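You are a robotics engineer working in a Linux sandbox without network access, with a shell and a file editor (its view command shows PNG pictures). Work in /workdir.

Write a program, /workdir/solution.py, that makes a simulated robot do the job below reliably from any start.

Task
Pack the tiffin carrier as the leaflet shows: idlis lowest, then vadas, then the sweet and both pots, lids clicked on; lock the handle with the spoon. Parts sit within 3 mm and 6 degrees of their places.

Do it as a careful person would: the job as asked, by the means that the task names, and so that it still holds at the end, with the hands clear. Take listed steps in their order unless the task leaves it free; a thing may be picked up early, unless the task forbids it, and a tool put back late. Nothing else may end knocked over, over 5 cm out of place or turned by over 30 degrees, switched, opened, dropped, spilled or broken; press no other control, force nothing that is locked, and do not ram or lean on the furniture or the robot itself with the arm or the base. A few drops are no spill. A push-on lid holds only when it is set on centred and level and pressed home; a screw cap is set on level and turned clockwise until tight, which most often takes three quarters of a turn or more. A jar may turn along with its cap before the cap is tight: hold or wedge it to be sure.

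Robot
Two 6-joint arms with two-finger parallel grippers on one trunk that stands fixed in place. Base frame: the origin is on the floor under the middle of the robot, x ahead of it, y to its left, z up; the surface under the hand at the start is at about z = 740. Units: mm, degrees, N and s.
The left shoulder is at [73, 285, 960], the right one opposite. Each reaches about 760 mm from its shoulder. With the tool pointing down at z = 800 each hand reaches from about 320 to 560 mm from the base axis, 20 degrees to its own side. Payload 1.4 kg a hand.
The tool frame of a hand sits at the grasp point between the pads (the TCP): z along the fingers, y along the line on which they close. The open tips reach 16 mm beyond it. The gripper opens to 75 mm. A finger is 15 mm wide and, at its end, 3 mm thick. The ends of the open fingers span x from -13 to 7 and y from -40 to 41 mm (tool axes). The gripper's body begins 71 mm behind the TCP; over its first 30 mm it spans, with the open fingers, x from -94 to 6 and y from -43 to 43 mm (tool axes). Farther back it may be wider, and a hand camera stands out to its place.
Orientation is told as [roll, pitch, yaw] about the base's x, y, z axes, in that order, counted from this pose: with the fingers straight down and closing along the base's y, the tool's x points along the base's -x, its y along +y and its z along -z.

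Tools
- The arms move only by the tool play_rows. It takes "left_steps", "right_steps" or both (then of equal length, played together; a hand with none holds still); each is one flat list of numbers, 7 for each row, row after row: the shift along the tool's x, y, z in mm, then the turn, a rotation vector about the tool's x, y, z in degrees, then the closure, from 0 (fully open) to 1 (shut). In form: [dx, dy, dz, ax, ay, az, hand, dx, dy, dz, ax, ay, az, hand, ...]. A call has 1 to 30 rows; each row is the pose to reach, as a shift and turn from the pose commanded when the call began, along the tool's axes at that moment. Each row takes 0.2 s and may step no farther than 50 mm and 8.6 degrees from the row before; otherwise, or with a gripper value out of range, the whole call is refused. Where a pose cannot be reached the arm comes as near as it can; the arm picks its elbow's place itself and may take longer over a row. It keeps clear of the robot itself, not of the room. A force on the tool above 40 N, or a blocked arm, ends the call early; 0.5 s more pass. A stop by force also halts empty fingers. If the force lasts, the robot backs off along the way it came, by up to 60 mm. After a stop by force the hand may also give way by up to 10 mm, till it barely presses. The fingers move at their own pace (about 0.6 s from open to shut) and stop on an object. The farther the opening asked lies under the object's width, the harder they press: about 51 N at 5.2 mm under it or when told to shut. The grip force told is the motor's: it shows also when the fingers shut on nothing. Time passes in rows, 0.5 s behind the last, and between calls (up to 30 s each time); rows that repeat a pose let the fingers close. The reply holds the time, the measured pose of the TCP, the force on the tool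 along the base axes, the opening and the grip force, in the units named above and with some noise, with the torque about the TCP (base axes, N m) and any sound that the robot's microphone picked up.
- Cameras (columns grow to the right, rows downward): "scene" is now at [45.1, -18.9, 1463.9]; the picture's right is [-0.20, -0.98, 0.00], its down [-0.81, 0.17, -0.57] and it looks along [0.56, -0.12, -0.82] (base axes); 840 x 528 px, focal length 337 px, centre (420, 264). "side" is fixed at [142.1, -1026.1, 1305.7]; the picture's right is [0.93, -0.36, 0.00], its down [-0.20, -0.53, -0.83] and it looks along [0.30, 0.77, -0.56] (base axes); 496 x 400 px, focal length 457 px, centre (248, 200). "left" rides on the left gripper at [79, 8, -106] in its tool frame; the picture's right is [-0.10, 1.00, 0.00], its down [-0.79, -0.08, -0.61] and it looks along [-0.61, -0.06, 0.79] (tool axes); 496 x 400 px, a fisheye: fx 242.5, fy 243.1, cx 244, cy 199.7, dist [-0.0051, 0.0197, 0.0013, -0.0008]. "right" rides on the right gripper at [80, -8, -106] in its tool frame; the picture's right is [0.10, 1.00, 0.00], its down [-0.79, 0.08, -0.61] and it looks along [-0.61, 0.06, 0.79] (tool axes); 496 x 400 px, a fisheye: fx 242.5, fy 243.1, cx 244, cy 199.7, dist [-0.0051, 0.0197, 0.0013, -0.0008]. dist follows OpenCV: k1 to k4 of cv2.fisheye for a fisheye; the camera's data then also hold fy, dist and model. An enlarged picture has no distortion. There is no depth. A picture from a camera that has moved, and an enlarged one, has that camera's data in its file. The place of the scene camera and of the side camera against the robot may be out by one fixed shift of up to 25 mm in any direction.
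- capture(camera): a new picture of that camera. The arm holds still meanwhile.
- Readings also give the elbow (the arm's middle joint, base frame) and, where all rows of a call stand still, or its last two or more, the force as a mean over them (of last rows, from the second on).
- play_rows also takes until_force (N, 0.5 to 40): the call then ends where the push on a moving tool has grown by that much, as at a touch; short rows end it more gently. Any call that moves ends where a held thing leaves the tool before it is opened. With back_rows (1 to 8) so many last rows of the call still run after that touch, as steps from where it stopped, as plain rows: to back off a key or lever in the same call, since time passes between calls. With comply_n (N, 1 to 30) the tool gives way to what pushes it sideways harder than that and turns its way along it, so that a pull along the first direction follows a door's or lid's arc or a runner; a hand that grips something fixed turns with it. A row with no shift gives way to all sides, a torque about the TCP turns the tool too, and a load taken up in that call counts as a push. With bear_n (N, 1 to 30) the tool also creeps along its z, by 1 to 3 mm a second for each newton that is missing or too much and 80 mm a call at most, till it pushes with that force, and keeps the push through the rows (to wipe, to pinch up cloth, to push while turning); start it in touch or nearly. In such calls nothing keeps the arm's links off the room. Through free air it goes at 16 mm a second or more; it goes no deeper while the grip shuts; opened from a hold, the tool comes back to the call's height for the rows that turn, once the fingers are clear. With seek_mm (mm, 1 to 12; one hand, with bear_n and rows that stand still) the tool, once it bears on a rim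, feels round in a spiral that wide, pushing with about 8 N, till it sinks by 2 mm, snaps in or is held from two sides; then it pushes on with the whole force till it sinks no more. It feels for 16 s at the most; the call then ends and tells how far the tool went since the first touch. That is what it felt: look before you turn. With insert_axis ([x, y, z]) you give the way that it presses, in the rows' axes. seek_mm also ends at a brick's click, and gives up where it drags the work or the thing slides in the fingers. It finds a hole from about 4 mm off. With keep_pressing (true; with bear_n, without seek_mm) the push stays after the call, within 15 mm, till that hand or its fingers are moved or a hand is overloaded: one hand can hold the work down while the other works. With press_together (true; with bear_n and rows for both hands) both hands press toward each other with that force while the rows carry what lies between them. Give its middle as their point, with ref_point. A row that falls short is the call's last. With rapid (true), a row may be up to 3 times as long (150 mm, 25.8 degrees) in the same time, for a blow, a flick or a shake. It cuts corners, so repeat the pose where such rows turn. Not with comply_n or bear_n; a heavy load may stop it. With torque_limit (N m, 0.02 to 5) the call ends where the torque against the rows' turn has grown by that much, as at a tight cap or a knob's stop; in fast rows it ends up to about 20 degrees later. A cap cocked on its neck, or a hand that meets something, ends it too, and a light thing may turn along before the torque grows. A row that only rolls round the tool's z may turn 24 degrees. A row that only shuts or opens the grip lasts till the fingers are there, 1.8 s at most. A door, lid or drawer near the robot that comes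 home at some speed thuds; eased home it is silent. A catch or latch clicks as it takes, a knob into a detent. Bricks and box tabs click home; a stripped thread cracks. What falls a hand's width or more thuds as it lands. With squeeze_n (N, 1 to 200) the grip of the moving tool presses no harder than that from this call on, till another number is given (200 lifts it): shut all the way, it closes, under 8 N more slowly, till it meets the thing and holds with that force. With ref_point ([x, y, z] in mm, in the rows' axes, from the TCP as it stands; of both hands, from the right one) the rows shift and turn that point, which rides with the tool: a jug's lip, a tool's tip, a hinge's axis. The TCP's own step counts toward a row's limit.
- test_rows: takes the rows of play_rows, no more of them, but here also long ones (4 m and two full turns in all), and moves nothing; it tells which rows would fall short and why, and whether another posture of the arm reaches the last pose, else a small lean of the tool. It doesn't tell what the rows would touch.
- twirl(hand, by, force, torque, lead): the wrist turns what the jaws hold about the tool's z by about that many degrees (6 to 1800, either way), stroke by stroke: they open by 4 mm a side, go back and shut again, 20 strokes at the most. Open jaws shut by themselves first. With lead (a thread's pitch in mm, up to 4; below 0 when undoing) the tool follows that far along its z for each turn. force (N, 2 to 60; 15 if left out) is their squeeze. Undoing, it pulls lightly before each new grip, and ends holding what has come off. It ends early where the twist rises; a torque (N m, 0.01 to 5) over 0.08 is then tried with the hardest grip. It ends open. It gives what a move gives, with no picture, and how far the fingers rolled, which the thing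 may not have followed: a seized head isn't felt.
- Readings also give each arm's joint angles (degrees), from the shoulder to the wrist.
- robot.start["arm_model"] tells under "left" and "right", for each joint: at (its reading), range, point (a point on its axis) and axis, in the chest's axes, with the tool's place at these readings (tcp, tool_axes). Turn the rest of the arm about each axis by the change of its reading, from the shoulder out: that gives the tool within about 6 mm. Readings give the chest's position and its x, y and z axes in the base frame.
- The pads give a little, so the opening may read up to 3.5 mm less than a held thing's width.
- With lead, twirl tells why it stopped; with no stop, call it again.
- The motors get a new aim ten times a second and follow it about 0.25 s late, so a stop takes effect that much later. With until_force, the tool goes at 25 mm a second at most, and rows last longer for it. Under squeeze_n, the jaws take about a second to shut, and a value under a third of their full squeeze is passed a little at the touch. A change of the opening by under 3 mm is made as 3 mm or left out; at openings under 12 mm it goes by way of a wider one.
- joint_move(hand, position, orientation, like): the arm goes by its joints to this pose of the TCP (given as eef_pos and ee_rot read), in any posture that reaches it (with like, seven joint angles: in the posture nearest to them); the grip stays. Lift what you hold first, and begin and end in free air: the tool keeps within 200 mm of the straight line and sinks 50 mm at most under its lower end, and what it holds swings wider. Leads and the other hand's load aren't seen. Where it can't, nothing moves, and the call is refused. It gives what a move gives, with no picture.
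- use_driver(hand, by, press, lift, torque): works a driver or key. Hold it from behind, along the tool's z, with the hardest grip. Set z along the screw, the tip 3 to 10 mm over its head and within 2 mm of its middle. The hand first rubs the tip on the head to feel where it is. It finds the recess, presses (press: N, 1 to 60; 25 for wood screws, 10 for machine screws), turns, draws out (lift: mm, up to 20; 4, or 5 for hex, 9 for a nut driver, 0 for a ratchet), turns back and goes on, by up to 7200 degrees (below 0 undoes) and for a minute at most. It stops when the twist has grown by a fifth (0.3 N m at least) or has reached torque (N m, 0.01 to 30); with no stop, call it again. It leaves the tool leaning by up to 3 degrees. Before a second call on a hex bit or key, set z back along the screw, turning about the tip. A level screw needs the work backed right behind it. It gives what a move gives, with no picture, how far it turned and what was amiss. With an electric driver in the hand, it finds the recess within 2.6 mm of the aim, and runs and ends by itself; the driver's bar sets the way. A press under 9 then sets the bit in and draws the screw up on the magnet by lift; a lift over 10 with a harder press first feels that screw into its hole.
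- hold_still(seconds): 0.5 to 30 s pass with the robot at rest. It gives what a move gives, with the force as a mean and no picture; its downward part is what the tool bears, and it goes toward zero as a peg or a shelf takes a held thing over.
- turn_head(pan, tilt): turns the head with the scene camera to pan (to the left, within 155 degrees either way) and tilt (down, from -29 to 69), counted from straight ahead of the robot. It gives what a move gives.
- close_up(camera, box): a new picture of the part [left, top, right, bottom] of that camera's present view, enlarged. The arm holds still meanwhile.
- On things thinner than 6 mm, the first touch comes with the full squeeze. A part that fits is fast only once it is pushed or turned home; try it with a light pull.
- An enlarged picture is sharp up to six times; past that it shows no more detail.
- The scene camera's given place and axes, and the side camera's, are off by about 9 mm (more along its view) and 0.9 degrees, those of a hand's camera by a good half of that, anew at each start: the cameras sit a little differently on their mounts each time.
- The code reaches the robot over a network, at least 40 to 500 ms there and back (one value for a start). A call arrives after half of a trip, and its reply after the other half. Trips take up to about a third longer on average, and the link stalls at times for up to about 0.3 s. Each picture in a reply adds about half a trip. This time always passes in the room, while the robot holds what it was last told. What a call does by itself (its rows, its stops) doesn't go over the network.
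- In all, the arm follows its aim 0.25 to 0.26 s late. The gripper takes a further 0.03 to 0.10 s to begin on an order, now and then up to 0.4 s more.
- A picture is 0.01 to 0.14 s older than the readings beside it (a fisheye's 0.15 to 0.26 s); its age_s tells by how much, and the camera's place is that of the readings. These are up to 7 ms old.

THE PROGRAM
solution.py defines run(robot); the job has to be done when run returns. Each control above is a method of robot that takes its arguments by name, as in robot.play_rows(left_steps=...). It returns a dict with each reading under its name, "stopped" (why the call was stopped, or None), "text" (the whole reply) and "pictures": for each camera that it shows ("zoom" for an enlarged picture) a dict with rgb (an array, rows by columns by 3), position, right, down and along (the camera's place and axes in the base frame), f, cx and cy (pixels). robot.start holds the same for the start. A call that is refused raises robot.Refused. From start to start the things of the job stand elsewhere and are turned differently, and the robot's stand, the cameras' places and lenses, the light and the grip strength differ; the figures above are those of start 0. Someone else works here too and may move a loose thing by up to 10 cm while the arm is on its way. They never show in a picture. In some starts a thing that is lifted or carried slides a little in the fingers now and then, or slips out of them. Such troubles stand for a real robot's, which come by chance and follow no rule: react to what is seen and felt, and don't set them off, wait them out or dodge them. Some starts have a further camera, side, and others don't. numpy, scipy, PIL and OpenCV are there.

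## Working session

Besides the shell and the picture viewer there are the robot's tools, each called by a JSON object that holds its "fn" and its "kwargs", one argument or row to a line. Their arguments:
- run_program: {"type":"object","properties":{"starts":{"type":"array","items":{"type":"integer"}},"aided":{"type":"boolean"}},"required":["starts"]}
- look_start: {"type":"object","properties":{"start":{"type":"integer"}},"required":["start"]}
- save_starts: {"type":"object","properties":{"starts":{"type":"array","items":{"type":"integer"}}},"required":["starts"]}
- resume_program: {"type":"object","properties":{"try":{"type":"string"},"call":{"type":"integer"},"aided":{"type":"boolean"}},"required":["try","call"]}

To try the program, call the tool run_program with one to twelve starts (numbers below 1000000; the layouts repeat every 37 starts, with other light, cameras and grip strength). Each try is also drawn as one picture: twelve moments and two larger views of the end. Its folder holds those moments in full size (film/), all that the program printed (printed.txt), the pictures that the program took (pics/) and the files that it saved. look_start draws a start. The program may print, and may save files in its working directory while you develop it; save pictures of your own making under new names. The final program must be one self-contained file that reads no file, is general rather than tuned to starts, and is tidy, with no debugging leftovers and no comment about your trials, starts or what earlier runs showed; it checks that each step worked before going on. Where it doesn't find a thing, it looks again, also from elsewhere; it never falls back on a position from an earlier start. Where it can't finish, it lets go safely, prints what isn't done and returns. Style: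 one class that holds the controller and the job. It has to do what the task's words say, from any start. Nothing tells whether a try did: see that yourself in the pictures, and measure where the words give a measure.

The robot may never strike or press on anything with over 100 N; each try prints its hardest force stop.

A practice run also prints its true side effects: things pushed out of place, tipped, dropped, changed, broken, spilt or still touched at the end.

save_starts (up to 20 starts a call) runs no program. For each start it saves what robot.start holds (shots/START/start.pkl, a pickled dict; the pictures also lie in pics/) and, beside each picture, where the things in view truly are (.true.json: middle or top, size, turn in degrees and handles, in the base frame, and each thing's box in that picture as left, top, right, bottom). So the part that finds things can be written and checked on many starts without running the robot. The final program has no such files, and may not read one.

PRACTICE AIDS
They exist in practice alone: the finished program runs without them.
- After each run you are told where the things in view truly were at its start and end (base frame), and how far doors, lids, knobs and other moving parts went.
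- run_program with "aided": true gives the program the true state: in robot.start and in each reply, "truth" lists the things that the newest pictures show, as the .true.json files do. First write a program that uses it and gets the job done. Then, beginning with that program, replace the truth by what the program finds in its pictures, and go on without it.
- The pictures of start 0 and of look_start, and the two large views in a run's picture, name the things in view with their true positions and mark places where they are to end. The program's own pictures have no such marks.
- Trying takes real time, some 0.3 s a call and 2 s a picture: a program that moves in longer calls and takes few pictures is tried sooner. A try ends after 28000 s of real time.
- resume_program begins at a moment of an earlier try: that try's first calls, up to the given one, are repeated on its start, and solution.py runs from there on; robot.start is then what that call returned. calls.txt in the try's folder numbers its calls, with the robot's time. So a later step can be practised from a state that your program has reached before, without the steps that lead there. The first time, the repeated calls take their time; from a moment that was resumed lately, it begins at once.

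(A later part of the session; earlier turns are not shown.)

```bash
cd /workdir; cat src/c_parts.py src/d_match.py
```

```text
# ---------------------------------------------------------------- the parts of the carrier and the things round it

TABLE = 740.0
TIN_HEIGHT, TIN_PITCH, TIN_FLOOR, BASE_FLOOR = 52.0, 46.0, 2.5, 1.0
UPRIGHT_X, UPRIGHT_TOP = 61.0, 186.0
LID_SEAT, HANDLE_SEAT, SPOON_SEAT = 140.0, 166.0, 171.0
SPOON_HOME, SPOON_TIP, SPOON_NECK = 18.6, 97.0, -53.0
# Places in a tin, whose x runs from upright to upright.
BACK, FRONT_LEFT, FRONT_RIGHT = np.array([[0, 30, TIN_FLOOR], [-26, -15, TIN_FLOOR], [26, -15, TIN_FLOOR]])


def marked(colour, height, *patches, yaws=(0,), ignored=(), inland=12):
    """What a thing shows from above: patches of a colour at a height, to be tried at these turns."""
    return SimpleNamespace(colour=colour, height=height, patches=patches, yaws=yaws, ignored=ignored, inland=inland)


def part(solids, mark, count=1, period=0, edges=(), bodies=(), skin=None, grips=(), width=0.0, opening=0.0,
         least_gap=None, squeeze=40.0, growth=0.35):
    """period: degrees after which it looks the same (0: round). width, opening and squeeze belong to its grips."""
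    corners = np.vstack(solids)
    skin = np.vstack([skin_of(solid) for solid in solids]) if skin is None else skin
    return SimpleNamespace(
        planes=np.array([planes_of(solid) for solid in solids]), mark=mark, count=count, period=period,
        edges=np.vstack(list(edges) + [np.zeros((0, 16))]), bodies=bodies, skin=skin, grips=list(grips),
        width=width, least_gap=width - 7 if least_gap is None else least_gap, opening=opening,
        squeeze=squeeze, growth=growth, height=corners[:, 2].max(),
        radius=np.hypot(*corners[:, :2].T).max(), breadth=corners[:, 1].max(),
        spun=period and len(mark.yaws) == 1,
        footprint=corners[ConvexHull(corners[:, :2]).vertices] * [1, 1, 0])


def grip(point, pad, yaw, tilt, side=0.0):
    """The tool's pose that brings the pads' point (x, z) to a point of a part."""
    R = aimed(yaw, tilt, side)
    return pose(point - R @ [pad[0], 0, pad[1]], R)


def round_grips(height, pad, sides=(0,)):
    return [grip(height * UP, pad, 0, tilt, side) for tilt in (0, 10, 18, 26, 32, 38, 44, 50) for side in sides]


def frame_shape():
    inner, outer, half, head, shoulder = UPRIGHT_X - 1.35, UPRIGHT_X + 1.35, 8.6, 4.9, 179.4
    upright = np.vstack([box((inner, outer), (-half, half), (8, shoulder)), box((inner, outer), (-head, head), (UPRIGHT_TOP,))])
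    top = [face(rectangle(inner, outer, -head, head, UPRIGHT_TOP), skip=[0, 2], weight=3)]
    for sign, x in ((-1, inner), (1, outer)):
        slope = [[inner, sign * head, UPRIGHT_TOP], [outer, sign * head, UPRIGHT_TOP],
                 [outer, sign * half, shoulder], [inner, sign * half, shoulder]]
        eye = [[x, -5.1, 170.7], [x, 5.1, 170.7], [x, 5.1, 177.1], [x, -5.1, 177.1]]
        top += [face(slope, EITHER, unit([0, sign * (UPRIGHT_TOP - shoulder), half - head]), skip=[0, 2], weight=2),
                face(eye, EITHER, np.array([sign, 0, 0]), weight=2)]
    return part(both_ends([upright]) + [lathe([(62, 0), (62, 2)], 20)], marked("steel", 4, circle(61, 0)), period=180,
                edges=[face(circle(62.6, 3.6))] + both_ends(top), bodies=[(b, EITHER, 0.4) for b in both_ends([upright])],
                skin=np.vstack([skin_of(b) for b in both_ends([upright])] + [circle(62.6, 4, 60)]),
                grips=[grip(np.array([UPRIGHT_X, 0, 165]), (-3, 2), yaw, tilt)
                       for yaw in (90, -90, 0, 180) for tilt in (0, 15, 30, 42, 54)],
                width=17, least_gap=-1, opening=42)


def tin_shape():
    lugs = both_ends([box((57, 67), (y - 1.5, y + 1.5), (30, 43)) for y in (-11.35, 11.35)])
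    tops = both_ends([face(rectangle(60, 67.2, y - 1.6, y + 1.6, 43), skip=[3], weight=2) for y in (-11.35, 11.35)])
    rings = [circle(56.9, z, 110 if z > 45 else 60) for z in (TIN_HEIGHT, 42, 31, 20, 8)]
    return part(wall(56.5, 57, 0, 50), marked("steel", TIN_HEIGHT, circle(56, 0)), count=3, period=180, edges=tops,
                bodies=[(lathe([(57.75, 49.6), (57.45, TIN_HEIGHT)]), BRIGHT, 1)],
                skin=np.vstack(rings + [skin_of(lug, 6) for lug in lugs]),
                grips=[grip(57 * along(at) + TIN_HEIGHT * UP, (-8, -7), at + way, tilt)
                       for at in (40, 55, 70, 80, 90, 100, 110, 125, 140) for way in (90, -90)
                       for tilt in (0, 12, 22, 32, 42, 52, 60)],
                width=3, least_gap=-1, opening=26)


def handle_shape():
    bar = lathe([(6.1, -45.7), (7.1, -44.2), (7.1, 44.2), (6.1, 45.7)], 16)[:, ::-1] + 42 * UP
    slot = face(rectangle(UPRIGHT_X - 2.5, UPRIGHT_X + 2.5, -9.4, 9.4, 4.6), hole=True, weight=2)
    return part([box((-69, 69), (-13.7, 13.7), (0, 3)), lathe([(7, -46), (7, 46)], 12)[:, ::-1] + 42 * UP],
                marked("black", 42, rectangle(-44, 44, -6, 6, 0), yaws=range(0, 180, 5)), period=180,
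                edges=[face(rectangle(-69.1, 69.1, -13.8, 13.8, 4.6))] + both_ends([slot]), bodies=[(bar, DARK, 0.7)],
                grips=[grip(42 * UP, (-2, 5), 0, tilt, side) for tilt in (0, 10, 20, 30, 40) for side in (0, -15, 15)],
                width=14, opening=40)


def spoon_shape():
    stem = np.array([[SPOON_NECK, -4.1], [91, -4.1], [SPOON_TIP, -2], [SPOON_TIP, 2], [91, 4.1], [SPOON_NECK, 4.1]])
    bowl = np.vstack([circle(15 * np.cos(a), 5.9 + 1.7 * np.sin(a), 32, (-74.8, 0), 22 / 15) for a in (-0.8, 0, 0.8)])
    return part([box((SPOON_NECK, SPOON_TIP), (-4, 4), (1, 4)), np.vstack([circle(14, z, 16, (-75, 0), 1.5) for z in (2, 5)])],
                marked("steel", 16, np.c_[stem, np.zeros(6)], circle(14, 0, 16, (-75, 0), 1.5), yaws=range(0, 360, 5)),
                period=360,
                edges=[face(np.c_[stem, np.full(6, 5.4)], skip=[5])], bodies=[(bowl, BRIGHT, 0.7)],
                grips=[grip(np.array([-25, 0, 3.5]), (4, 15), yaw, tilt) for yaw in (0, 180) for tilt in (0, 10, 20, 30)],
                width=8, opening=30)


def cake_shape(radius, height, shoulder, colour, tone):
    return part([lathe([(radius - 3, 3), (radius - 3, height - 4)], 16)], marked(colour, height / 2, circle(radius - 3, 0)),
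                count=3, bodies=[(lathe(cushion(radius, height, shoulder)), tone, 1)],
                skin=lathe(cushion(radius, height, shoulder)[4::2], 32),
                grips=round_grips(11, (2, 13.5), (0, -4, 4, -8, 8)), width=2 * radius - 1, opening=64, squeeze=3.5, growth=0.5)


def leaflet_shape():
    sheet = np.vstack([box((0, 8), (-215, 215), (0,)), box((150, 200), (-215, 215), (0, 265))])
    foot = marked("steel", 0, rectangle(0, 50, -213, 213, 0), yaws=range(-60, 61, 4),
                  ignored=[rectangle(40, 90, -250, 250, 0)], inland=60)
    return part([sheet], foot, period=360, skin=skin_of(sheet, 14))


SHAPES = {
    "frame": frame_shape(), "tin": tin_shape(), "handle": handle_shape(), "spoon": spoon_shape(),
    "idli": cake_shape(24.15, 23.5, 0.95, "steel", BRIGHT), "vada": cake_shape(23.8, 21, 0.48, "fried", ORANGE),
    "lid": part([lathe([(57, 0), (57, 6)], 20), lathe([(10, 6), (10, 23)], 12)], marked("steel", 8, circle(57, 0)),
                edges=[face(circle(58.3, 7.5)), face(circle(11.1, 23.7, 16), EITHER)],
                skin=np.vstack([circle(r, 7.5, int(r * 1.4)) for r in (58, 45, 32, 20)] + [lathe([(11, 15), (11, 24)], 16)]),
                grips=round_grips(16.5, (1, 12)), width=22, opening=48),
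    "pot": part([lathe([(20, 0), (20, 28)], 16)], marked("chutney", 26, circle(16, 0)), count=2,
                edges=[face(circle(21.6, 29.6))], skin=lathe([(21, 10), (21, 20), (21, 30)], 32),
                grips=round_grips(23, (1, 11)), width=42, opening=60, squeeze=12),
    "cap": part([lathe([(22, 0), (22, 9)], 16)], marked("blue", 8, circle(21, 0)), count=2,
                bodies=[(lathe([(23.7, 0), (23.7, 9.7), (22.9, 10.5)]), BLUE, 1)],
                skin=np.vstack([lathe([(23.3, 1), (23.3, 10)], 32), circle(12, 10, 12)]),
                grips=round_grips(5.5, (2.5, 14.5)), width=46, opening=64, squeeze=8),
    "laddoo": part([lathe([(19, 3), (19, 27)], 16)], marked("orange", 26, circle(16, 0)),
                   bodies=[(lathe([(19.5, 12.3), (19.5, 23.8), (18.3, 26.6), (9.4, 34.5)]), YELLOW, 1)],
                   skin=lathe([(21, 6), (23.5, 16), (19.5, 25), (10, 35)], 28),
                   grips=round_grips(17, (1, 11)), width=44, opening=64, squeeze=3.5, growth=0.6),
    "tray": part([box((-88, 88), (-130, 130), (0, 2))], marked("green", 8, rectangle(-86, 86, -128, 128, 0), yaws=range(0, 180, 5)),
                 period=180,
                 skin=np.vstack([skin_of(box(xs, ys, (10, 11)), 8) for xs, ys in (
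                     ((-88, -84), (-130, 130)), ((84, 88), (-130, 130)), ((-88, 88), (-130, -126)), ((-88, 88), (126, 130)))])),
    "rest": part([box((-62, 62), (-17, 17), (0, 5))], None, count=0),
    "leaflet": leaflet_shape(),
}


# ---------------------------------------------------------------- matching outlines to pictures

def smoothed(picture):
    return dict(picture, image=cv2.GaussianBlur(picture["rgb"].astype(np.float32), (0, 0), 0.8))


def outline_points(shape, eye, count):
    """Points on a shape's outline as seen from eye: places, tangents, outward ways, tones, weights."""
    edges = shape.edges
    facing = (unit(eye - edges[:, :3]) * edges[:, 9:12]).sum(1)
    rows = [edges[(facing > 0.1) | ~edges[:, 9:12].any(1)]]
    for corners, tone, weight in shape.bodies:
        rays = corners - eye
        sight = unit(rays.mean(0))
        across = unit(np.cross(sight, (0.3, 0.5, 0.1)))
        flat = np.c_[rays @ across, rays @ np.cross(sight, across)] / np.maximum(rays @ sight, 1)[:, None]
        ring = corners[cv2.convexHull((flat * 1000).astype(np.float32), returnPoints=False)[:, 0]]
        ends = np.roll(ring, -1, axis=0)
        outward = unit(np.cross(ends - ring, ring - eye))
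        outward *= np.sign(((ring - corners.mean(0)) * outward).sum(1))[:, None]
        rows.append(np.c_[ring, ends, outward, np.tile(np.r_[0, 0, 0, tone, weight], (len(ring), 1))])
    rows = np.vstack(rows)
    if not len(rows):
        return np.zeros((0, 13))
    ways = rows[:, 3:6] - rows[:, :3]
    lengths = np.linalg.norm(np.cross(ways, unit(rows[:, :3] - eye)), axis=1) * rows[:, 15] + 1e-6
    total = np.cumsum(lengths)
    at = (np.arange(count) + 0.5) / count * total[-1]
    i = np.searchsorted(total, at)
    share = 1 - (total[i] - at) / lengths[i]
    return np.c_[rows[i, :3] + share[:, None] * ways[i], unit(ways[i]), rows[i, 6:9], rows[i, 12:]]


def hidden(eye, points, solids):
    """Which points lie behind one of the solids (an array of half-space sets)."""
    if not len(solids) or not len(points):
        return np.zeros(len(points), bool)
    rays = points - eye
    slope = solids[..., :3] @ rays.T
    slope[np.abs(slope) < 1e-9] = 1e-9
    cut = -(solids[..., :3] @ eye + solids[..., 3])[..., None] / slope
    enters = np.where(slope < 0, cut, 0).max(1)
    leaves = np.where(slope > 0, cut, 1).min(1)
    return (np.minimum(leaves, 1 - 3 / np.linalg.norm(rays, axis=1)) > enters).any(0)


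def outline_in_view(lens, shape, T, solids, count):
    """The visible outline of a shape at pose T in the camera's axes; solids are in these axes too."""
    rows = outline_points(shape, inverse(T)[:3, 3], count)
    points = moved(T, rows[:, :3])
    pixels = project(lens, points)
    height, width = lens["rgb"].shape[:2]
    seen = (pixels > 3).all(1) & (pixels < (width - 3, height - 3)).all(1) & (points[:, 2] > 15)
    if lens.get("model") == "fisheye":
        seen &= np.hypot(pixels[:, 0] - lens["cx"], pixels[:, 1] - lens["cy"]) < 1.08 * lens["f"]
    seen[seen] = ~hidden(np.zeros(3), points[seen], solids)
    rows, points, pixels = rows[seen], points[seen], pixels[seen]
    slopes = np.stack([project(lens, points + 0.01 * axis) - pixels for axis in T[:3, :3].T], 2) * 100
    tangents = unit(np.einsum("nij,nj->ni", slopes, rows[:, 3:6]))
    normals = tangents[:, ::-1] * [1, -1]
    normals *= np.where(np.einsum("ni,nij,nj->n", normals, slopes, rows[:, 6:9]) < 0, -1, 1)[:, None]
    motion = np.concatenate([slopes, np.cross(rows[:, None, :3], slopes) * DEG], 2)
    return SimpleNamespace(points=rows[:, :3], pixels=pixels, normals=normals, tangents=tangents,
                           tones=rows[:, 9:12], motion=motion, share=len(rows) / count,
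                           jacobian=np.einsum("ni,nij->nj", normals, motion),
                           scale=lens["f"] / np.linalg.norm(points, axis=1).mean() if len(rows) else 1.0)


def contrast(fall, tones):
    """How strongly the colour falls off in the expected way; fall is (n, m, 3)."""
    return np.where(tones.any(1)[:, None], np.einsum("nmc,nc->nm", fall, tones),
                    0.5 * np.linalg.norm(fall, axis=2))


def edge_candidates(image, line, reach, keep=4):
    """For each outline point the best edges along its normal: their offsets and strengths."""
    offsets = np.arange(-reach - 2, reach + 3.0)
    rays = line.pixels[:, None] + offsets[None, :, None] * line.normals[:, None]
    profile = sum(sample(image, rays + k * line.tangents[:, None]) for k in (-1.5, 0, 1.5)) / 3
    g = contrast(-np.gradient(profile, axis=1), line.tones)
    before, here, after = g[:, 1:-3], g[:, 2:-2], g[:, 3:-1]
    peak = (here >= before) & (here > after) & (here > 0.8)
    strength = np.where(peak, here ** 2 / (here ** 2 + 12.0), 0)
    fine = offsets[2:-2] + np.where(peak, 0.5 * (after - before) / np.maximum(2 * here - before - after, 1e-6), 0)
    best = np.argsort(-strength * (1.5 - np.abs(fine) / (reach + 1)), axis=1)[:, :keep]
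    return np.take_along_axis(fine, best, 1), np.take_along_axis(strength, best, 1)


def likely_shifts(image, line, spread, keep):
    """Shifts of the whole outline in the picture, within three sigmas, where it fits best."""
    reach = 3 * np.sqrt(np.linalg.eigvalsh(spread)[-1])
    step = max(1.5, reach / 16)
    steps = np.arange(-np.ceil(reach / step), np.ceil(reach / step) + 1) * step
    shifts = np.stack(np.meshgrid(steps, steps), 2).reshape(-1, 2)
    smooth = cv2.GaussianBlur(image, (0, 0), 0.4 * step)
    pick = slice(None, None, max(1, len(line.pixels) // 90))
    at, across = line.pixels[pick, None] + shifts, 0.6 * step * line.normals[pick, None]
    g = np.maximum(contrast(sample(smooth, at - across) - sample(smooth, at + across), line.tones[pick]), 0)
    score = (g / (g + 12)).mean(0) - 0.006 * np.einsum("ni,ij,nj->n", shifts, np.linalg.inv(spread), shifts)
    grid = score.reshape(len(steps), -1)
    peaks = np.flatnonzero(grid == ndimage.maximum_filter(grid, 3))
    peaks = peaks[np.argsort(-score[peaks])][:keep]
    return shifts[peaks], step


def refine(lens, shape, T, prior, solids, change, width, count):
    """Fits a small change of the pose T to the edges, from a first guess that is good to width pixels.

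    A seventh unknown lets the whole outline grow a little, as glare and shade make it do.
    """
    stiffness = np.linalg.inv(np.pad(prior, (0, 1)) + np.diag([0] * 6 + [shape.growth ** 2]))
    change = np.r_[change, 0]
    for stage in range(3):
        line = outline_in_view(lens, shape, T @ from_vector(change), solids, count)
        if len(line.pixels) < 12:
            return None
        finest = max(0.7, 0.22 * line.scale)
        width = max(width, finest)
        offsets, strengths = edge_candidates(lens["image"], line, int(2.5 * width + 3))
        noise = (0.4 + 0.16 * line.scale) ** 2 * max(1, len(offsets) / 16)
        start, J = change * ([1] * 6 + [0]), np.c_[line.jacobian, np.full(len(offsets), line.scale)]
        for sigma in np.geomspace(width, finest if stage == 2 else max(finest, width / 2.5), 7):
            misses = offsets - (J @ (change - start))[:, None]
            odds = strengths * np.exp(-0.5 * (misses / sigma) ** 2)
            shares = odds / (odds.sum(1, keepdims=True) + 0.15)
            H = (J.T * shares.sum(1)) @ J / noise
            change = change + np.linalg.solve(H + stiffness, J.T @ (shares * misses).sum(1) / noise - stiffness @ change)
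        width = sigma
    support = (strengths * np.exp(-0.5 * (misses / (1.5 * finest)) ** 2)).max(1)
    return SimpleNamespace(change=change[:6], score=support.mean(), line=line, support=support,
                           information=H[:6, :6] - np.outer(H[6, :6], H[6, :6]) / (H[6, 6] + stiffness[6, 6]),
                           surprise=change @ stiffness @ change)


def glance(lens, shape, T):
    """How well a shape fits just as it is posed."""
    line = outline_in_view(lens, shape, T, (), 220)
    if len(line.pixels) < 12:
        return 0.0
    offsets, strengths = edge_candidates(lens["image"], line, int(3 * line.scale) + 2)
    return (strengths * np.exp(-0.5 * (offsets / (0.5 + line.scale)) ** 2)).max(1).mean()


def match(lens, shape, T, prior, solids, count=220):
    """The best fit of a shape near the pose T (camera's axes), given that pose's covariance."""
    line = outline_in_view(lens, shape, T, solids, count)
    if len(line.pixels) < 12:
        return None
    motion = line.motion.mean(0)
    spread = motion @ prior @ motion.T + 0.5 * np.eye(2)
    gain = prior @ motion.T @ np.linalg.inv(spread)
    rest = np.einsum("ni,ij,nj->n", line.jacobian, prior - gain @ motion @ prior, line.jacobian)
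    shifts, step = likely_shifts(lens["image"], line, spread, 3)
    width = min(np.sqrt(rest.mean() + 0.5 * step ** 2), 14)
    fits = [refine(lens, shape, T, prior, solids, gain @ shift, width, count) for shift in shifts]
    return max(filter(None, fits), key=lambda fit: fit.score - 0.006 * fit.surprise, default=None)
```

```bash
cd /workdir; cat src/e_survey.py src/f_world.py
```

```text
# ---------------------------------------------------------------- finding things in the head camera's picture

TABLE_COLOUR = np.array([128.0, 84.0, 64.0])
PALETTE = (("table", (128, 84, 64)), ("table", (84, 58, 44)), ("steel", (205, 208, 195)), ("steel", (140, 142, 126)),
           ("steel", (165, 150, 130)), ("black", (36, 35, 32)), ("black", (58, 58, 54)), ("blue", (52, 106, 190)),
           ("green", (62, 128, 58)), ("chutney", (78, 104, 46)), ("orange", (236, 160, 52)), ("orange", (205, 132, 36)),
           ("fried", (160, 92, 40)), ("fried", (178, 120, 66)))
ALIKE = {"green": ("green", "chutney"), "chutney": ("green", "chutney")}


def hues(rgb):
    """Colours as hue first and brightness second."""
    return np.log(np.asarray(rgb, np.float32) + 6) @ np.float32([[1, 0, 0], [-1, -1, 0.4], [0, 1, 0]])


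class PlanView:
    """A picture of the table, sorted into colours and redrawn from straight above."""
    CELL, LOW, HIGH = 3.0, np.array([150.0, -900.0]), np.array([1050.0, 560.0])

    def __init__(self, lens, camera):
        self.lens, self.camera = lens, camera
        self.cells = np.stack(np.meshgrid(*map(np.arange, self.LOW, self.HIGH, [self.CELL] * 2), indexing="ij"), -1)
        middle = (np.abs(self.cells - [520, -150]) < [180, 420]).all(-1)
        table = np.median(self.redrawn(lens["image"], 0)[middle], axis=0)
        colours = hues(lens["image"] * (TABLE_COLOUR / np.maximum(table, 1)))
        self.nearest = np.linalg.norm(colours[:, :, None] - hues([rgb for _, rgb in PALETTE]), axis=3).argmin(2)
        labels, _ = ndimage.label(ndimage.binary_opening(self.layer("table", 0) > 0.5, iterations=2))
        top = np.argwhere(labels == np.bincount(labels[middle], minlength=2)[1:].argmax() + 1)[:, ::-1]
        self.top = np.zeros(middle.shape, np.uint8)
        if len(top):
            cv2.fillConvexPoly(self.top, cv2.convexHull(top.astype(np.int32)), 1)

    def redrawn(self, image, height):
        points = np.c_[self.cells.reshape(-1, 2), np.full(self.cells[..., 0].size, TABLE + height)]
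        pixels = project(self.lens, moved(inverse(self.camera), points)).reshape(self.cells.shape)
        return cv2.remap(image, (pixels - 0.5).astype(np.float32), None, cv2.INTER_LINEAR)

    def layer(self, colour, height):
        wanted = np.array([name in ALIKE.get(colour, (colour,)) for name, _ in PALETTE], np.float32)
        return self.redrawn(wanted[self.nearest], height)

    def space(self, things, edge=True):
        """A function that tells how far points lie from these things and from the table's edge."""
        free = self.top.copy() if edge else np.ones_like(self.top)
        for thing in things:
            corners = (moved(thing.pose, thing.shape.footprint)[:, :2] - self.LOW)[:, ::-1] / self.CELL
            cv2.fillConvexPoly(free, corners.round().astype(np.int32), 0)
        distance = cv2.distanceTransform(free, cv2.DIST_L2, 5) * self.CELL
        return lambda points: ndimage.map_coordinates(
            distance, ((np.atleast_2d(points)[:, :2] - self.LOW) / self.CELL).T, order=1)

    def stencil(self, mark, yaw):
        """Weights that count a colour inside a mark's patches and against it round them."""
        half = int(max(np.hypot(*patch[:, :2].T).max() for patch in mark.patches) / self.CELL) + 7
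        inside, ignored = np.zeros((2,) + (2 * half + 1,) * 2, np.uint8)
        for canvas, patches in ((inside, mark.patches), (ignored, mark.ignored)):
            for patch in patches:
                corners = (patch @ turn(2, yaw).T)[:, 1::-1] / self.CELL + half
                cv2.fillConvexPoly(canvas, (corners * 16).round().astype(np.int32), 1, shift=4)
        away = cv2.distanceTransform(1 - inside, cv2.DIST_L2, 3) * self.CELL
        ring = (away > 5) & (away < 16) & (ignored == 0)
        return (inside / inside.sum() - ring / ring.sum()).astype(np.float32)

    def candidates(self, mark, count):
        """The places where a mark fits best, as (score, pose on the table)."""
        layer = self.layer(mark.colour, mark.height)
        best, best_yaw = np.zeros_like(layer), np.zeros_like(layer)
        for yaw in mark.yaws:
            scores = cv2.filter2D(layer, -1, self.stencil(mark, yaw), borderType=cv2.BORDER_CONSTANT)
            best, best_yaw = np.maximum(best, scores), np.where(scores > best, yaw, best_yaw)
        best *= cv2.distanceTransform(np.pad(self.top, 1), cv2.DIST_L2, 3)[1:-1, 1:-1] * self.CELL > mark.inland
        peaks = np.argwhere((best == ndimage.maximum_filter(best, 13)) & (best > 0.25))
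        found = []
        for cell in sorted(map(tuple, peaks), key=lambda cell: -best[cell]):
            if len(found) < count and all(np.linalg.norm(self.cells[cell] - T[:2, 3]) > 35 for _, T in found):
                found.append((best[cell], pose(np.r_[self.cells[cell], TABLE], yaw=best_yaw[cell])))
        return found


def best_turn(lens, shape, T):
    """The turn about its own axis with which a shape at T (camera's axes) fits best, and the gain by it."""
    yaws = np.arange(0, shape.period, 3.0)
    scores = [glance(lens, shape, T @ pose(yaw=yaw)) for yaw in yaws]
    return wrap(yaws[np.argmax(scores)], shape.period), max(scores) - scores[0]


def recognise(lens, camera, shape, T):
    """Tries a shape at about this pose in an enlarged picture; returns how well it fits, and its pose."""
    for turned in (0.1, 4.0) if shape.spun else (4.0,):
        fit = match(lens, shape, inverse(camera) @ T, np.diag(np.square([6, 6, 7, 0.6, 0.6, turned])), ())
        if fit is None:
            return 0.0, T
        T = T @ from_vector(fit.change)
        if turned < 1:
            T = T @ pose(yaw=best_turn(lens, shape, inverse(camera) @ T)[0])
    return fit.score - 0.01 * (fit.change[2] / 7) ** 2, T


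# ---------------------------------------------------------------- what is known, and how well

class Body:
    """Something with a pose that is known against its parent (None: the robot's base)."""
    size = 6

    def __init__(self, local, parent=None, kind=None):
        self.local, self.parent, self.kind, self.shape = local, parent, kind, SHAPES.get(kind)
        self.slots = None

    @property
    def pose(self):
        return self.local if self.parent is None else self.parent.pose @ self.local

    @property
    def position(self):
        return self.pose[:3, 3]

    def motions(self):
        return twists(self.pose)

    def correct(self, change):
        self.local = self.local @ from_vector(change)


class Arm(Body):
    """A tool whose joints are off their readings by a lasting and a passing error each."""
    size = 12
    OFFSET = np.array([1.0, 2.2, 2.4, 2.7, 1.5, 2.0])
    PLAY = np.array([0.15, 0.15, 0.12, 0.2, 0.2, 0.15])
    PLAY_RANGE, PLAY_STROKE = 150.0, 30.0

    def __init__(self, shoulder):
        super().__init__(np.eye(4), shoulder)
        self.errors, self.read, self.gap = np.zeros(12), np.zeros(6), FULL_GAP

    @property
    def offsets(self):
        return self.errors[:6] + self.errors[6:]

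    def motions(self):
        _, points, axes = arm_chain(self.read + self.offsets)
        return twists(self.parent.pose) @ np.tile(np.c_[np.cross(points, axes) * DEG, axes].T, 2)

    def correct(self, change=0.0):
        self.errors += change
        self.local = arm_chain(self.read + self.offsets)[0]


class Estimate:
    """One Kalman filter over the arms' errors, the cameras' mounts and the poses of all things."""

    def __init__(self):
        self.bodies, self.covariance = [], np.zeros((0, 0))

    def add(self, body, sigmas):
        body.slots = slice(len(self.covariance), len(self.covariance) + body.size)
        self.covariance = np.pad(self.covariance, (0, body.size))
        self.bodies.append(body)
        self.loosen(body, sigmas)
        return body

    def loosen(self, body, sigmas):
        self.covariance[body.slots, body.slots] += np.diag(np.square(sigmas, dtype=float))

    def jacobian(self, body, against):
        """How the state moves a body against another one, in the first body's axes."""
        J = np.zeros((6, len(self.covariance)))
        for link, sign in ((body, 1), (against, -1)):
            while link is not None:
                J[:, link.slots] += sign * link.motions()
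                link = link.parent
        return twists(inverse(body.pose)) @ J

    def spread(self, body, against):
        J = self.jacobian(body, against)
        return J @ self.covariance @ J.T + 1e-6 * np.eye(6)

    def update(self, body, against, change, information):
        """Takes in that the body's pose against the other is best changed so, by this much evidence."""
        link, spread = self.covariance @ self.jacobian(body, against).T, self.spread(body, against)
        step = link @ np.linalg.solve(spread, change)
        self.covariance -= link @ np.linalg.solve(np.eye(6) + information @ spread, information) @ link.T
        self.covariance = (self.covariance + self.covariance.T) / 2
        for each in self.bodies:
            each.correct(step[each.slots])

    def constrain(self, body, against, local, sigmas):
        """Takes in that the body has about this pose against the other."""
        information, spread = np.diag(1 / np.square(sigmas, dtype=float)), self.spread(body, against)
        miss = to_vector(inverse(body.pose) @ (local if against is None else against.pose @ local))
        self.update(body, against, np.linalg.solve(np.eye(6) + spread @ information, spread @ information @ miss),
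                    information)

    def transform(self, slots, rows):
        self.covariance[slots] = rows @ self.covariance
        self.covariance[:, slots] = self.covariance @ rows.T

    def put(self, body, local, sigmas, parent=None):
        """Forgets what was known of the body and starts anew from this pose."""
        self.covariance[body.slots] = self.covariance[:, body.slots] = 0
        body.local, body.parent = local, parent
        self.loosen(body, sigmas)

    def rename(self, body, symmetry):
        """Counts a symmetric body's pose from other axes."""
        self.transform(body.slots, twists(inverse(symmetry)) @ np.eye(len(self.covariance))[body.slots])
        body.local = body.local @ symmetry

    def attach(self, body, parent):
        """From now on the body moves with this parent."""
        self.transform(body.slots, self.jacobian(body, parent))
        body.local, body.parent = body.pose if parent is None else inverse(parent.pose) @ body.pose, parent

    def move_arm(self, arm, read):
        """New joint readings: the farther the joints went, the more their passing errors change."""
        keep = np.exp(-np.abs(read - arm.read).sum() / arm.PLAY_RANGE - np.abs(read - arm.read) / arm.PLAY_STROKE)
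        keep = np.r_[np.ones(6), keep]
        self.transform(arm.slots, np.eye(len(self.covariance))[arm.slots] * keep[:, None])
        self.loosen(arm, np.r_[np.zeros(6), arm.PLAY] * np.sqrt(1 - keep ** 2))
        arm.read, arm.errors = read, arm.errors * keep
        arm.correct()
```

```bash
cd /workdir; cat src/g_control.py src/h_look.py
```

```text
# ---------------------------------------------------------------- the robot and its job

class Trouble(Exception):
    """A step did not work."""


class Slipped(Trouble):
    """A thing is no longer in the fingers."""


def raised(T, height):
    return shifted(T, height * UP)


def turns_of(shape):
    """The turns after which a shape looks the same."""
    return [pose(yaw=yaw) for yaw in np.arange(0, 360, shape.period or 10)]


class TiffinPacker:
    PARKED = {"left": [70, -10, 105, 70, 0, 0], "right": [-85, -10, 105, 70, 0, 0]}
    HEAD_POSES = ((-15, 55), (-38, 58), (8, 58))
    FREE = 1e3

    def __init__(self, robot):
        self.robot, self.world, self.things, self.buried = robot, Estimate(), [], set()
        self.arms, self.cameras, self.lenses, self.mounts, self.command = {}, {}, {}, {}, {}
        self.held = dict.fromkeys(HANDS)
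        self.closure = dict.fromkeys(HANDS, 0.0)
        self.lead = {hand: np.zeros(6) for hand in HANDS}
        self.fields = DistanceField(FINGER, 1.5), DistanceField(PALM + CAMERA_ARM, 3.0)
        self.reply, self.view, self.frame = robot.start, None, None
        for hand in HANDS:
            shoulder = self.world.add(Body(pose(SHOULDER[hand])), [10, 5, 5, 0.5, 0.8, 0.2])
            self.arms[hand] = self.world.add(Arm(shoulder), np.r_[Arm.OFFSET, Arm.PLAY])
            self.lenses[hand], self.command[hand] = robot.start["pictures"][hand], self.reading(hand)
            self.mounts[hand] = inverse(self.reading(hand)) @ camera_pose(self.lenses[hand])
            self.cameras[hand] = self.world.add(Body(self.mounts[hand], self.arms[hand]), [6, 6, 6, 0.45, 0.45, 0.45])
        self.cameras["scene"] = self.world.add(Body(np.eye(4)), np.ones(6))
        self.take_in(robot.start)

    # ------------------------------------------------------------ moving

    def reading(self, hand):
        R = Rotation.from_euler("xyz", self.reply[hand + "_ee_rot"], degrees=True).as_matrix()
        return pose(self.reply[hand + "_eef_pos"], R @ TOOL_DOWN)

    def take_in(self, reply):
        self.reply = reply
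        for hand, arm in self.arms.items():
            self.world.move_arm(arm, joints_for(shifted(self.reading(hand), -SHOULDER[hand])))
            arm.gap = reply[hand + "_finger_gap"]

    def joints(self, hand, T):
        """What the joints read when the tool truly is at T."""
        arm = self.arms[hand]
        return joints_for(inverse(arm.parent.pose) @ T) - arm.offsets

    def play(self, hand, path, **options):
        """Moves the tool through true poses, one row for each; returns whether it ran to the end."""
        aims = []
        for T in path:
            q = np.clip(self.joints(hand, T) + self.lead[hand], JOINT_LOW - 2, JOINT_HIGH + 2)
            aim, last = shifted(arm_chain(q)[0], SHOULDER[hand]), aims[-1] if aims else self.command[hand]
            count = steps_between(last, aim, 45, 8)
            aims += [blend(last, aim, (i + 1) / count) for i in range(count)]
        for first in range(0, len(aims), 20):
            rows = [np.r_[to_vector(inverse(self.command[hand]) @ aim), self.closure[hand]]
                    for aim in aims[first:first + 20]]
            self.take_in(self.robot.play_rows(**{hand + "_steps": np.ravel(rows).tolist()}, **options))
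            self.command[hand] = aims[first + len(rows) - 1]
            if self.reply["stopped"] or "bear_n" in options:
                self.command[hand], self.lead[hand] = self.reading(hand), np.zeros(6)
            self.check_hold(hand)
            if self.reply["stopped"]:
                return False
        return True

    def check_hold(self, hand):
        thing = self.held[hand]
        if thing is not None and (self.arms[hand].gap < thing.shape.least_gap - 1
                                  or "left the tool" in (self.reply["stopped"] or "")):
            self.let_go(hand)
            raise Slipped(f"the {thing.kind} slipped out of the fingers")

    def glide(self, hand, T, step=12.0, **options):
        """Moves in a straight line, by so many millimetres a row."""
        start = self.arms[hand].pose
        count = steps_between(start, T, step, 4)
        return self.play(hand, [blend(start, T, (i + 1) / count) for i in range(count)], **options)

    def miss(self, hand, T):
        way = to_vector(inverse(self.arms[hand].pose) @ T)
        return np.hypot(np.linalg.norm(way[:3]), np.linalg.norm(way[3:]))

    def settle(self, hand, T, within=0.8, tries=6):
        """The soft joints stop short; lets the command lead until the tool is there."""
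        for _ in range(tries):
            miss = self.miss(hand, T)
            if miss < within:
                break
            self.lead[hand] += min(0.6, 3 / miss) * (self.joints(hand, T) - self.arms[hand].read)
            self.play(hand, [T])
        return self.miss(hand, T)

    def reach(self, hand, T, within=0.8, step=8.0, tries=6):
        if self.miss(hand, T) > 3:
            self.glide(hand, T, step)
        return self.settle(hand, T, within, tries)

    def set_gap(self, hand, gap, **options):
        """Works the fingers while the arm's command stays as it is."""
        self.closure[hand] = float(np.clip(1 - gap / FULL_GAP, 0, 1))
        self.take_in(self.robot.play_rows(**{hand + "_steps": ([0.0] * 6 + [self.closure[hand]]) * 2}, **options))

    def let_go(self, hand):
        thing, self.held[hand] = self.held[hand], None
        if thing is not None:
            self.world.attach(thing, None)

    # ------------------------------------------------------------ keeping clear

    def links(self, hand, q):
        """Balls that cover the forearm and the wrist: their middles and radii."""
        arm = self.arms[hand]
        _, (_, _, elbow, pitch, wrist, _), axes = arm_chain(q + arm.offsets)
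        middles = np.vstack([np.linspace(elbow, pitch, 7), wrist, wrist + 65 * axes[4]])
        return moved(arm.parent.pose, middles), np.array([50] * 7 + [42, 45])

    def things_skin(self, without=(), near=None):
        """Points on the things that stand about."""
        points = np.vstack([np.zeros((0, 3))] + [
            moved(thing.pose, thing.shape.skin) for thing in self.things if thing not in without
            and thing not in self.held.values() and (thing not in self.buried or thing.kind == "tin")])
        return points if near is None else points[np.linalg.norm((points - near)[:, :2], axis=1) < 330]

    def obstacles(self, hand):
        """Points on all that the hand must not touch, the other arm and its load included."""
        other = HANDS[hand == "left"]
        middles, radii = self.links(other, self.arms[other].read)
        load = self.held[other]
        return np.vstack([self.things_skin(), (middles[:, None] + radii[:, None, None] * BALL).reshape(-1, 3),
                          moved(self.arms[other].pose, GRIPPER_SKIN)] + ([moved(load.pose, load.shape.skin)] if load else []))

    def clearance(self, hand, T, gap, points, own=None, floor=-np.inf):
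        """The least room round the arm in mm, with nearness to a joint's stop counted in.

        own are points that only the fingers may touch. Stops early once the room is under floor.
        """
        q = self.joints(hand, T)
        corners = moved(T, gripper_corners(gap))
        heights = corners[:, 2] - TABLE
        room = min(3 * (joint_margin(q) - 1), 30 * heights[:48].min(), heights[48:].min() - 2,
                   np.hypot(*(corners - SHOULDER[hand])[:, :2].T).min() - 100)
        if room <= max(floor, 0):
            return room
        local = moved(inverse(T), points)
        room = min(room, self.fields[0].nearest(np.c_[local[:, 0], np.abs(local[:, 1]) - gap / 2, local[:, 2]]))
        if room <= floor:
            return room
        if own is not None:
            points, local = np.vstack([points, own]), np.vstack([local, moved(inverse(T), own)])
        middles, radii = self.links(hand, q)
        tall = points[points[:, 2] > (middles[:, 2] - radii).min() - 30][::2]
        return min(room, self.fields[1].nearest(local) - 1,
                   (cdist(middles, tall).min(1, initial=self.FREE) - radii).min())

    def room_along(self, hand, poses, gap, points, own=None, floor=-np.inf):
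        room = np.inf
        for T in poses:
            room = min(room, self.clearance(hand, T, gap, points, own, floor))
            if room <= floor:
                break
        return room

    def routes(self, hand, goal):
        """Ways to a goal, the short ones first, as lists of poses about 20 mm or 5 degrees apart."""
        shoulder = self.arms[hand].parent.position
        start, end = (to_polar(shifted(T, -shoulder)) for T in (self.arms[hand].pose, goal))

        def within_reach(v, height, radius=np.inf):
            v = np.r_[v[0], min(v[1], radius), max(v[2], height), v[3:]]
            while v[1] > 250 and self.joints(hand, shifted(from_polar(v), shoulder))[2] < JOINT_LOW[2] + 3:
                v[1] -= 8
            return v

        top = max(start[2], end[2])
        corners = [[]] + [[within_reach(start, top + rise), within_reach(end, top + rise)] for rise in (0, 40, 90)]
        for height, radius in product((10, 55, 110), (np.inf, 380, 300)):
            corners.append([within_reach(start, height), within_reach(start, height, radius),
                            within_reach(end, height, radius), within_reach(end, height)])
        for vias in corners:
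            path = []
            for a, b in zip([start] + vias, vias + [end]):
                count = max(steps_between(from_polar(a), from_polar(b), 20, 5), int(np.abs(b - a)[[0, 3]].max() / 5))
                path += list(np.linspace(a, b, count + 1)[1:]) if np.abs(b - a).max() > 0.01 else []
            yield [shifted(from_polar(v), shoulder) for v in path or [end]]

    def travel(self, hand, goal):
        """Goes to a pose by a way that keeps the hand and its load clear of everything."""
        arm, load, points = self.arms[hand], self.held[hand], self.obstacles(hand)
        tree = cKDTree(points)

        def room(T):
            free = self.clearance(hand, T, arm.gap, points)
            if load is None or free < 0:
                return free
            skin = moved(T @ load.local, load.shape.skin[::1 + len(load.shape.skin) // 200])
            return min(free, tree.query(skin, distance_upper_bound=40)[0].min() - 1, skin[:, 2].min() - TABLE)

        ends = [(T[:3, 3], 0.7 * room(T) - 1) for T in (arm.pose, goal)]
        best, best_spare = None, -12.0
        for path in self.routes(hand, goal):
            spare = np.inf
            for T in path:
                need = min([22] + [least + 0.12 * np.linalg.norm(T[:3, 3] - at) for at, least in ends])
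                free = room(T)
                spare = min(spare, free - need if free > min(need, 1) else -np.inf)
                if spare <= best_spare:
                    break
            if spare > best_spare:
                best, best_spare = path, spare
            if spare >= 0:
                break
        if best is None:
            raise Trouble(f"no clear way for the {hand} arm")
        if load is not None and len(best) > 2:
            best = [blend(arm.pose, best[0], 0.4)] + best[:-1] + [blend(best[-2], best[-1], 0.6), best[-1]]
        self.lead[hand] *= 0.5
        if not self.play(hand, best):
            raise Trouble(f"the {hand} arm was stopped on its way: {self.reply['stopped']}")

    def park(self, hand):
        arm = self.arms[hand]
        if np.abs(arm.read - self.PARKED[hand]).max() > 6:
            self.travel(hand, arm.parent.pose @ arm_chain(self.PARKED[hand] + arm.offsets)[0])

    def make_way(self, hand):
        """Takes the other arm out of this one's room."""
        self.park(HANDS[hand == "left"])

    # ------------------------------------------------------------ looking

    def picture(self, camera, centre=None, half=0.0):
        """A whole picture, or one enlarged to half millimetres round a point."""
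        if centre is None:
            lens = self.robot.capture(camera=camera)["pictures"][camera]
        else:
            whole, point = self.lenses[camera], moved(inverse(self.cameras[camera].pose), centre)
            size = np.array(whole["rgb"].shape[1::-1], float)
            reach = np.clip(half * whole["f"] / np.linalg.norm(point), size[1] / 12, 0.36 * size[1])
            reach = reach * np.array([size[0] / size[1] if camera == "scene" else 1, 1])
            middle = np.clip(project(whole, point)[0], reach + 1, size - reach - 1)
            lens = self.robot.close_up(camera=camera, box=np.r_[middle - reach, middle + reach].tolist())["pictures"]["zoom"]
        if camera in HANDS:
            read = camera_pose(lens) @ inverse(self.mounts[camera])
            self.world.move_arm(self.arms[camera], joints_for(shifted(read, -SHOULDER[camera])))
        return smoothed(lens)

    def screens(self, camera):
        """The solids that can hide things, in a camera's axes."""
        into = inverse(self.cameras[camera].pose)
        planes = [moved_planes(into @ arm.pose, gripper_planes(arm.gap)) for arm in self.arms.values()]
        planes += [moved_planes(into @ thing.pose, thing.shape.planes) for thing in self.things
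                   if thing not in self.buried and np.linalg.norm(thing.position - self.cameras[camera].position) < (
                       2000 if camera == "scene" else 520)]
        return np.concatenate(planes)

    def measure(self, camera, lens, body, shape, screens, least=0.42):
        """Matches one shape in a picture and takes in the result, if it is convincing."""
        eye = self.cameras[camera]
        fit = match(lens, shape, inverse(eye.pose) @ body.pose, self.world.spread(body, eye), screens)
        if fit is None or fit.line.share < 0.22 or fit.score < least or fit.surprise > 36:
            return None
        self.world.update(body, eye, fit.change, fit.information)
        return fit

    def look(self, camera, things, centre=None, half=0.0):
        """Takes a picture and measures these things in it, in turn; returns those that were found."""
        lens, screens = self.picture(camera, centre, half), self.screens(camera)
        return [thing for thing in things if self.measure(camera, lens, thing, thing.shape, screens)]

    def look_at(self, camera, thing, also=()):
        """Looks closely at one thing; allows for its having been nudged. Returns whether it is there."""
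        middle = moved(thing.pose, 0.5 * thing.shape.height * UP)
        doubt = np.sqrt(np.trace(self.world.spread(thing, self.cameras[camera])[:3, :3]))
        half = np.hypot(thing.shape.radius, 0.5 * thing.shape.height) + 22 + 2 * doubt
        lens, screens = self.picture(camera, middle, half), self.screens(camera)
        for other in also:
            self.measure(camera, lens, other, other.shape, screens)
        if self.measure(camera, lens, thing, thing.shape, screens):
            if thing.shape.spun and thing.parent is None:
                yaw, gain = best_turn(lens, thing.shape, inverse(self.cameras[camera].pose) @ thing.pose)
                if abs(yaw) > 5 and gain > 0.06:
                    self.world.rename(thing, pose(yaw=yaw))
                    self.world.loosen(thing, [2, 2, 0, 0, 0, 3])
                    self.measure(camera, lens, thing, thing.shape, screens)
            return True
        self.world.loosen(thing, [5, 5, 3, 4, 4, 5] if thing in self.held.values() else [7, 7, 0.3, 0.1, 0.1, 7])
        return bool(self.measure(camera, lens, thing, thing.shape, screens, least=0.5))

    def loose(self, *kinds):
        """The things of these kinds that are not yet packed."""
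        return [thing for thing in self.things if thing.kind in kinds and thing.parent is None]

    def rest_on(self, thing, support, height, within=0.3):
        """Takes in that a thing stands level at this height on the table (None) or on another thing."""
        local = thing.pose if support is None else inverse(support.pose) @ thing.pose
        self.world.constrain(thing, support, pose(np.r_[local[:2, 3], height], yaw=heading(local[:, 0])),
                             [self.FREE, self.FREE, within, within / 2, within / 2, self.FREE])

    def turn_head(self, pan, tilt):
        self.take_in(self.robot.turn_head(pan=pan, tilt=tilt))
        self.lenses["scene"] = self.picture("scene")
        self.world.put(self.cameras["scene"], camera_pose(self.lenses["scene"]), [14, 14, 14, 0.8, 0.8, 0.8])

    def sightings(self, kinds):
        """Finds things of these kinds on the table, each place once, the surest first: kind, pose, picture."""
        eye = self.cameras["scene"].pose
        self.view = PlanView(self.picture("scene"), eye)
        packed = self.frame is not None and any(thing.parent is self.frame for thing in self.things)
        zooms, trials = [], []
        for kind in kinds:
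            shape = SHAPES[kind]
            spare = 5 - shape.count if kind in ("tin", "lid", "frame") else 3 * (kind in ("handle", "spoon"))
            for score, T in self.view.candidates(shape.mark, shape.count + spare):
                if not shape.grips:
                    trials.append((2 + score, kind, T, None))
                    continue
                T = raised(T, {"spoon": 11, "idli": 4, "vada": 4}.get(kind, 0))
                middle = moved(T, shape.mark.height * UP)
                zoom = next((lens for at, lens in zooms if np.linalg.norm(project(lens, moved(inverse(eye), middle))
                                                                        - at) < 120), None)
                if zoom is None:
                    zoom = self.picture("scene", middle, 200)
                    zooms.append((project(zoom, moved(inverse(eye), middle)), zoom))
                fit, T = recognise(zoom, eye, shape, T)
                if fit > 0.4 and not (packed and np.linalg.norm((T[:3, 3] - self.frame.position)[:2]) < 75):
                    trials.append((fit + 0.3 * score, kind, T, zoom))
        found = []
        for _, kind, T, zoom in sorted(trials, key=lambda trial: -trial[0]):
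            room = SHAPES[kind].count - sum(thing.kind == kind and thing.parent is not None for thing in self.things)
            sight = unit(T[:3, 3] + SHAPES[kind].mark.height * UP - eye[:3, 3])
            if sum(kind == other[0] for other in found) < room and all(
                    np.linalg.norm(sight - other[3]) > 0.025 or not (zoom and other[2]) for other in found):
                found.append((kind, T, zoom, sight))
        return [each[:3] for each in found]

    def survey(self, kinds):
        """Brings the list of things up to date with the head camera; returns the things it saw."""
        for hand in HANDS:
            self.park(hand)
        eye, seen = self.cameras["scene"], []
        sightings = self.sightings(kinds)
        apart = lambda thing, T: np.linalg.norm((thing.position - T[:3, 3])[:2])
        for kind, T, zoom in sorted(sightings, key=lambda s: min((apart(t, s[1]) for t in self.loose(s[0])), default=0)):
            known = [thing for thing in self.loose(kind) if thing not in seen]
            thing = min(known, key=lambda thing: apart(thing, T), default=None)
            if thing is None:
                thing = self.world.add(Body(T, kind=kind), np.ones(6))
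                self.things.append(thing)
            seen.append(thing)
            if known and zoom is None:
                continue
            self.world.put(thing, inverse(eye.pose) @ T, [8, 8, 8, 2, 2, 3], eye)
            self.world.attach(thing, None)
            self.stand(thing)
            if zoom is not None:
                self.measure("scene", zoom, thing, thing.shape, ())
        return seen

    def stand(self, thing):
        """Takes in at what height a loose thing stands: on the table, on the tray or on the spoon's rest."""
        height = 0.0
        for below in self.loose("tray", "rest"):
            local = moved(inverse(below.pose), thing.position)
            if below is not thing and (np.abs(local[:2]) < below.shape.footprint[:, :2].max(0)).all():
                height = {"tray": 4.0, "rest": 11.0}[below.kind]
        if thing.kind == "spoon" and self.frame is None:
            height = 11.0
        self.rest_on(thing, None, TABLE + height, 0.6 if height else 0.25)

    def find_all(self):
        """Finds every thing of the job, from other places of the head if need be."""
        kinds = sorted((kind for kind, shape in SHAPES.items() if shape.count), key=lambda kind: bool(SHAPES[kind].grips))
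        for pan, tilt in self.HEAD_POSES:
            self.turn_head(pan, tilt)
            self.survey(kinds)
            missing = [kind for kind in kinds if len(self.loose(kind)) < SHAPES[kind].count]
            if not missing:
                self.frame = self.loose("frame")[0]
                rest = self.world.add(Body(self.loose("spoon")[0].pose @ pose((17, 0, -11)), kind="rest"), np.zeros(6))
                self.things.append(rest)
                return
        raise Trouble("did not find: " + ", ".join(missing))

    def find_again(self, thing):
        kinds = ("frame", "tin", "lid") if thing.kind in ("frame", "tin", "lid") else (thing.kind,)
        for attempt, (pan, tilt) in enumerate(self.HEAD_POSES):
            if attempt:
                self.turn_head(pan, tilt)
            if thing in self.survey(kinds):
                return
        raise Trouble(f"lost the {thing.kind}")

    def viewpoint(self, hand, centre, ways, distances):
        """The tool pose with most room from which the camera sees a point along one of these ways."""
        points, mount, options = self.obstacles(hand), self.cameras[hand].local, []
        azimuth = heading(centre - SHOULDER[hand])
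        for way, distance, off_axis, yaw in product(ways, distances, (6, 18), range(-90, 91, 15)):
            sight, across = turn(1, -off_axis) @ UP, along(azimuth + yaw + 90)
            R = Rotation.align_vectors([unit(way), across], [sight, (0, 1, 0)], [np.inf, 1])[0].as_matrix()
            T = pose(centre - distance * unit(way) - R @ mount[:3, 3], R)
            cost = 0.03 * abs(yaw) + 0.02 * distance + 0.01 * self.miss(hand, T)
            options.append((min(self.clearance(hand, T, self.arms[hand].gap, points), 25) - cost, cost, T))
        value, cost, T = max(options, key=lambda option: option[0])
        return T if value + cost > 8 else None

    def calibrate(self, hand):
        """Learns how the camera sits on the hand and how far the joints are off their readings."""
        arm, inward = self.arms[hand], -20 if hand == "left" else 10
        self.make_way(hand)
        for i, (swing, yaw, tilt, side) in enumerate(((0, 0, 8, 0), (0, 60, 20, 0), (0, -60, 5, 0), (10, 0, 30, 20))):
            polar = [inward + swing, 340 + 3 * tilt, 35, yaw, tilt, side]
            self.travel(hand, shifted(from_polar(polar), SHOULDER[hand]))
            if i < 3:
                self.set_gap(hand, (18, 45, 72)[i])
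                lens = self.picture(hand, moved(arm.pose, [-8, 0, -5]), 30 + 0.8 * arm.gap)
                self.measure(hand, lens, arm, finger_outline(arm.gap), (), least=0.5)
            near = [thing for thing in self.things if thing.shape.grips
                    and np.linalg.norm(thing.position - self.cameras[hand].position) < 520]
            rank = {"tin": 0, "lid": 0, "cap": 1, "laddoo": 1, "frame": 1, "handle": 2}
            self.look(hand, sorted(near, key=lambda thing: rank.get(thing.kind, 3)))
```

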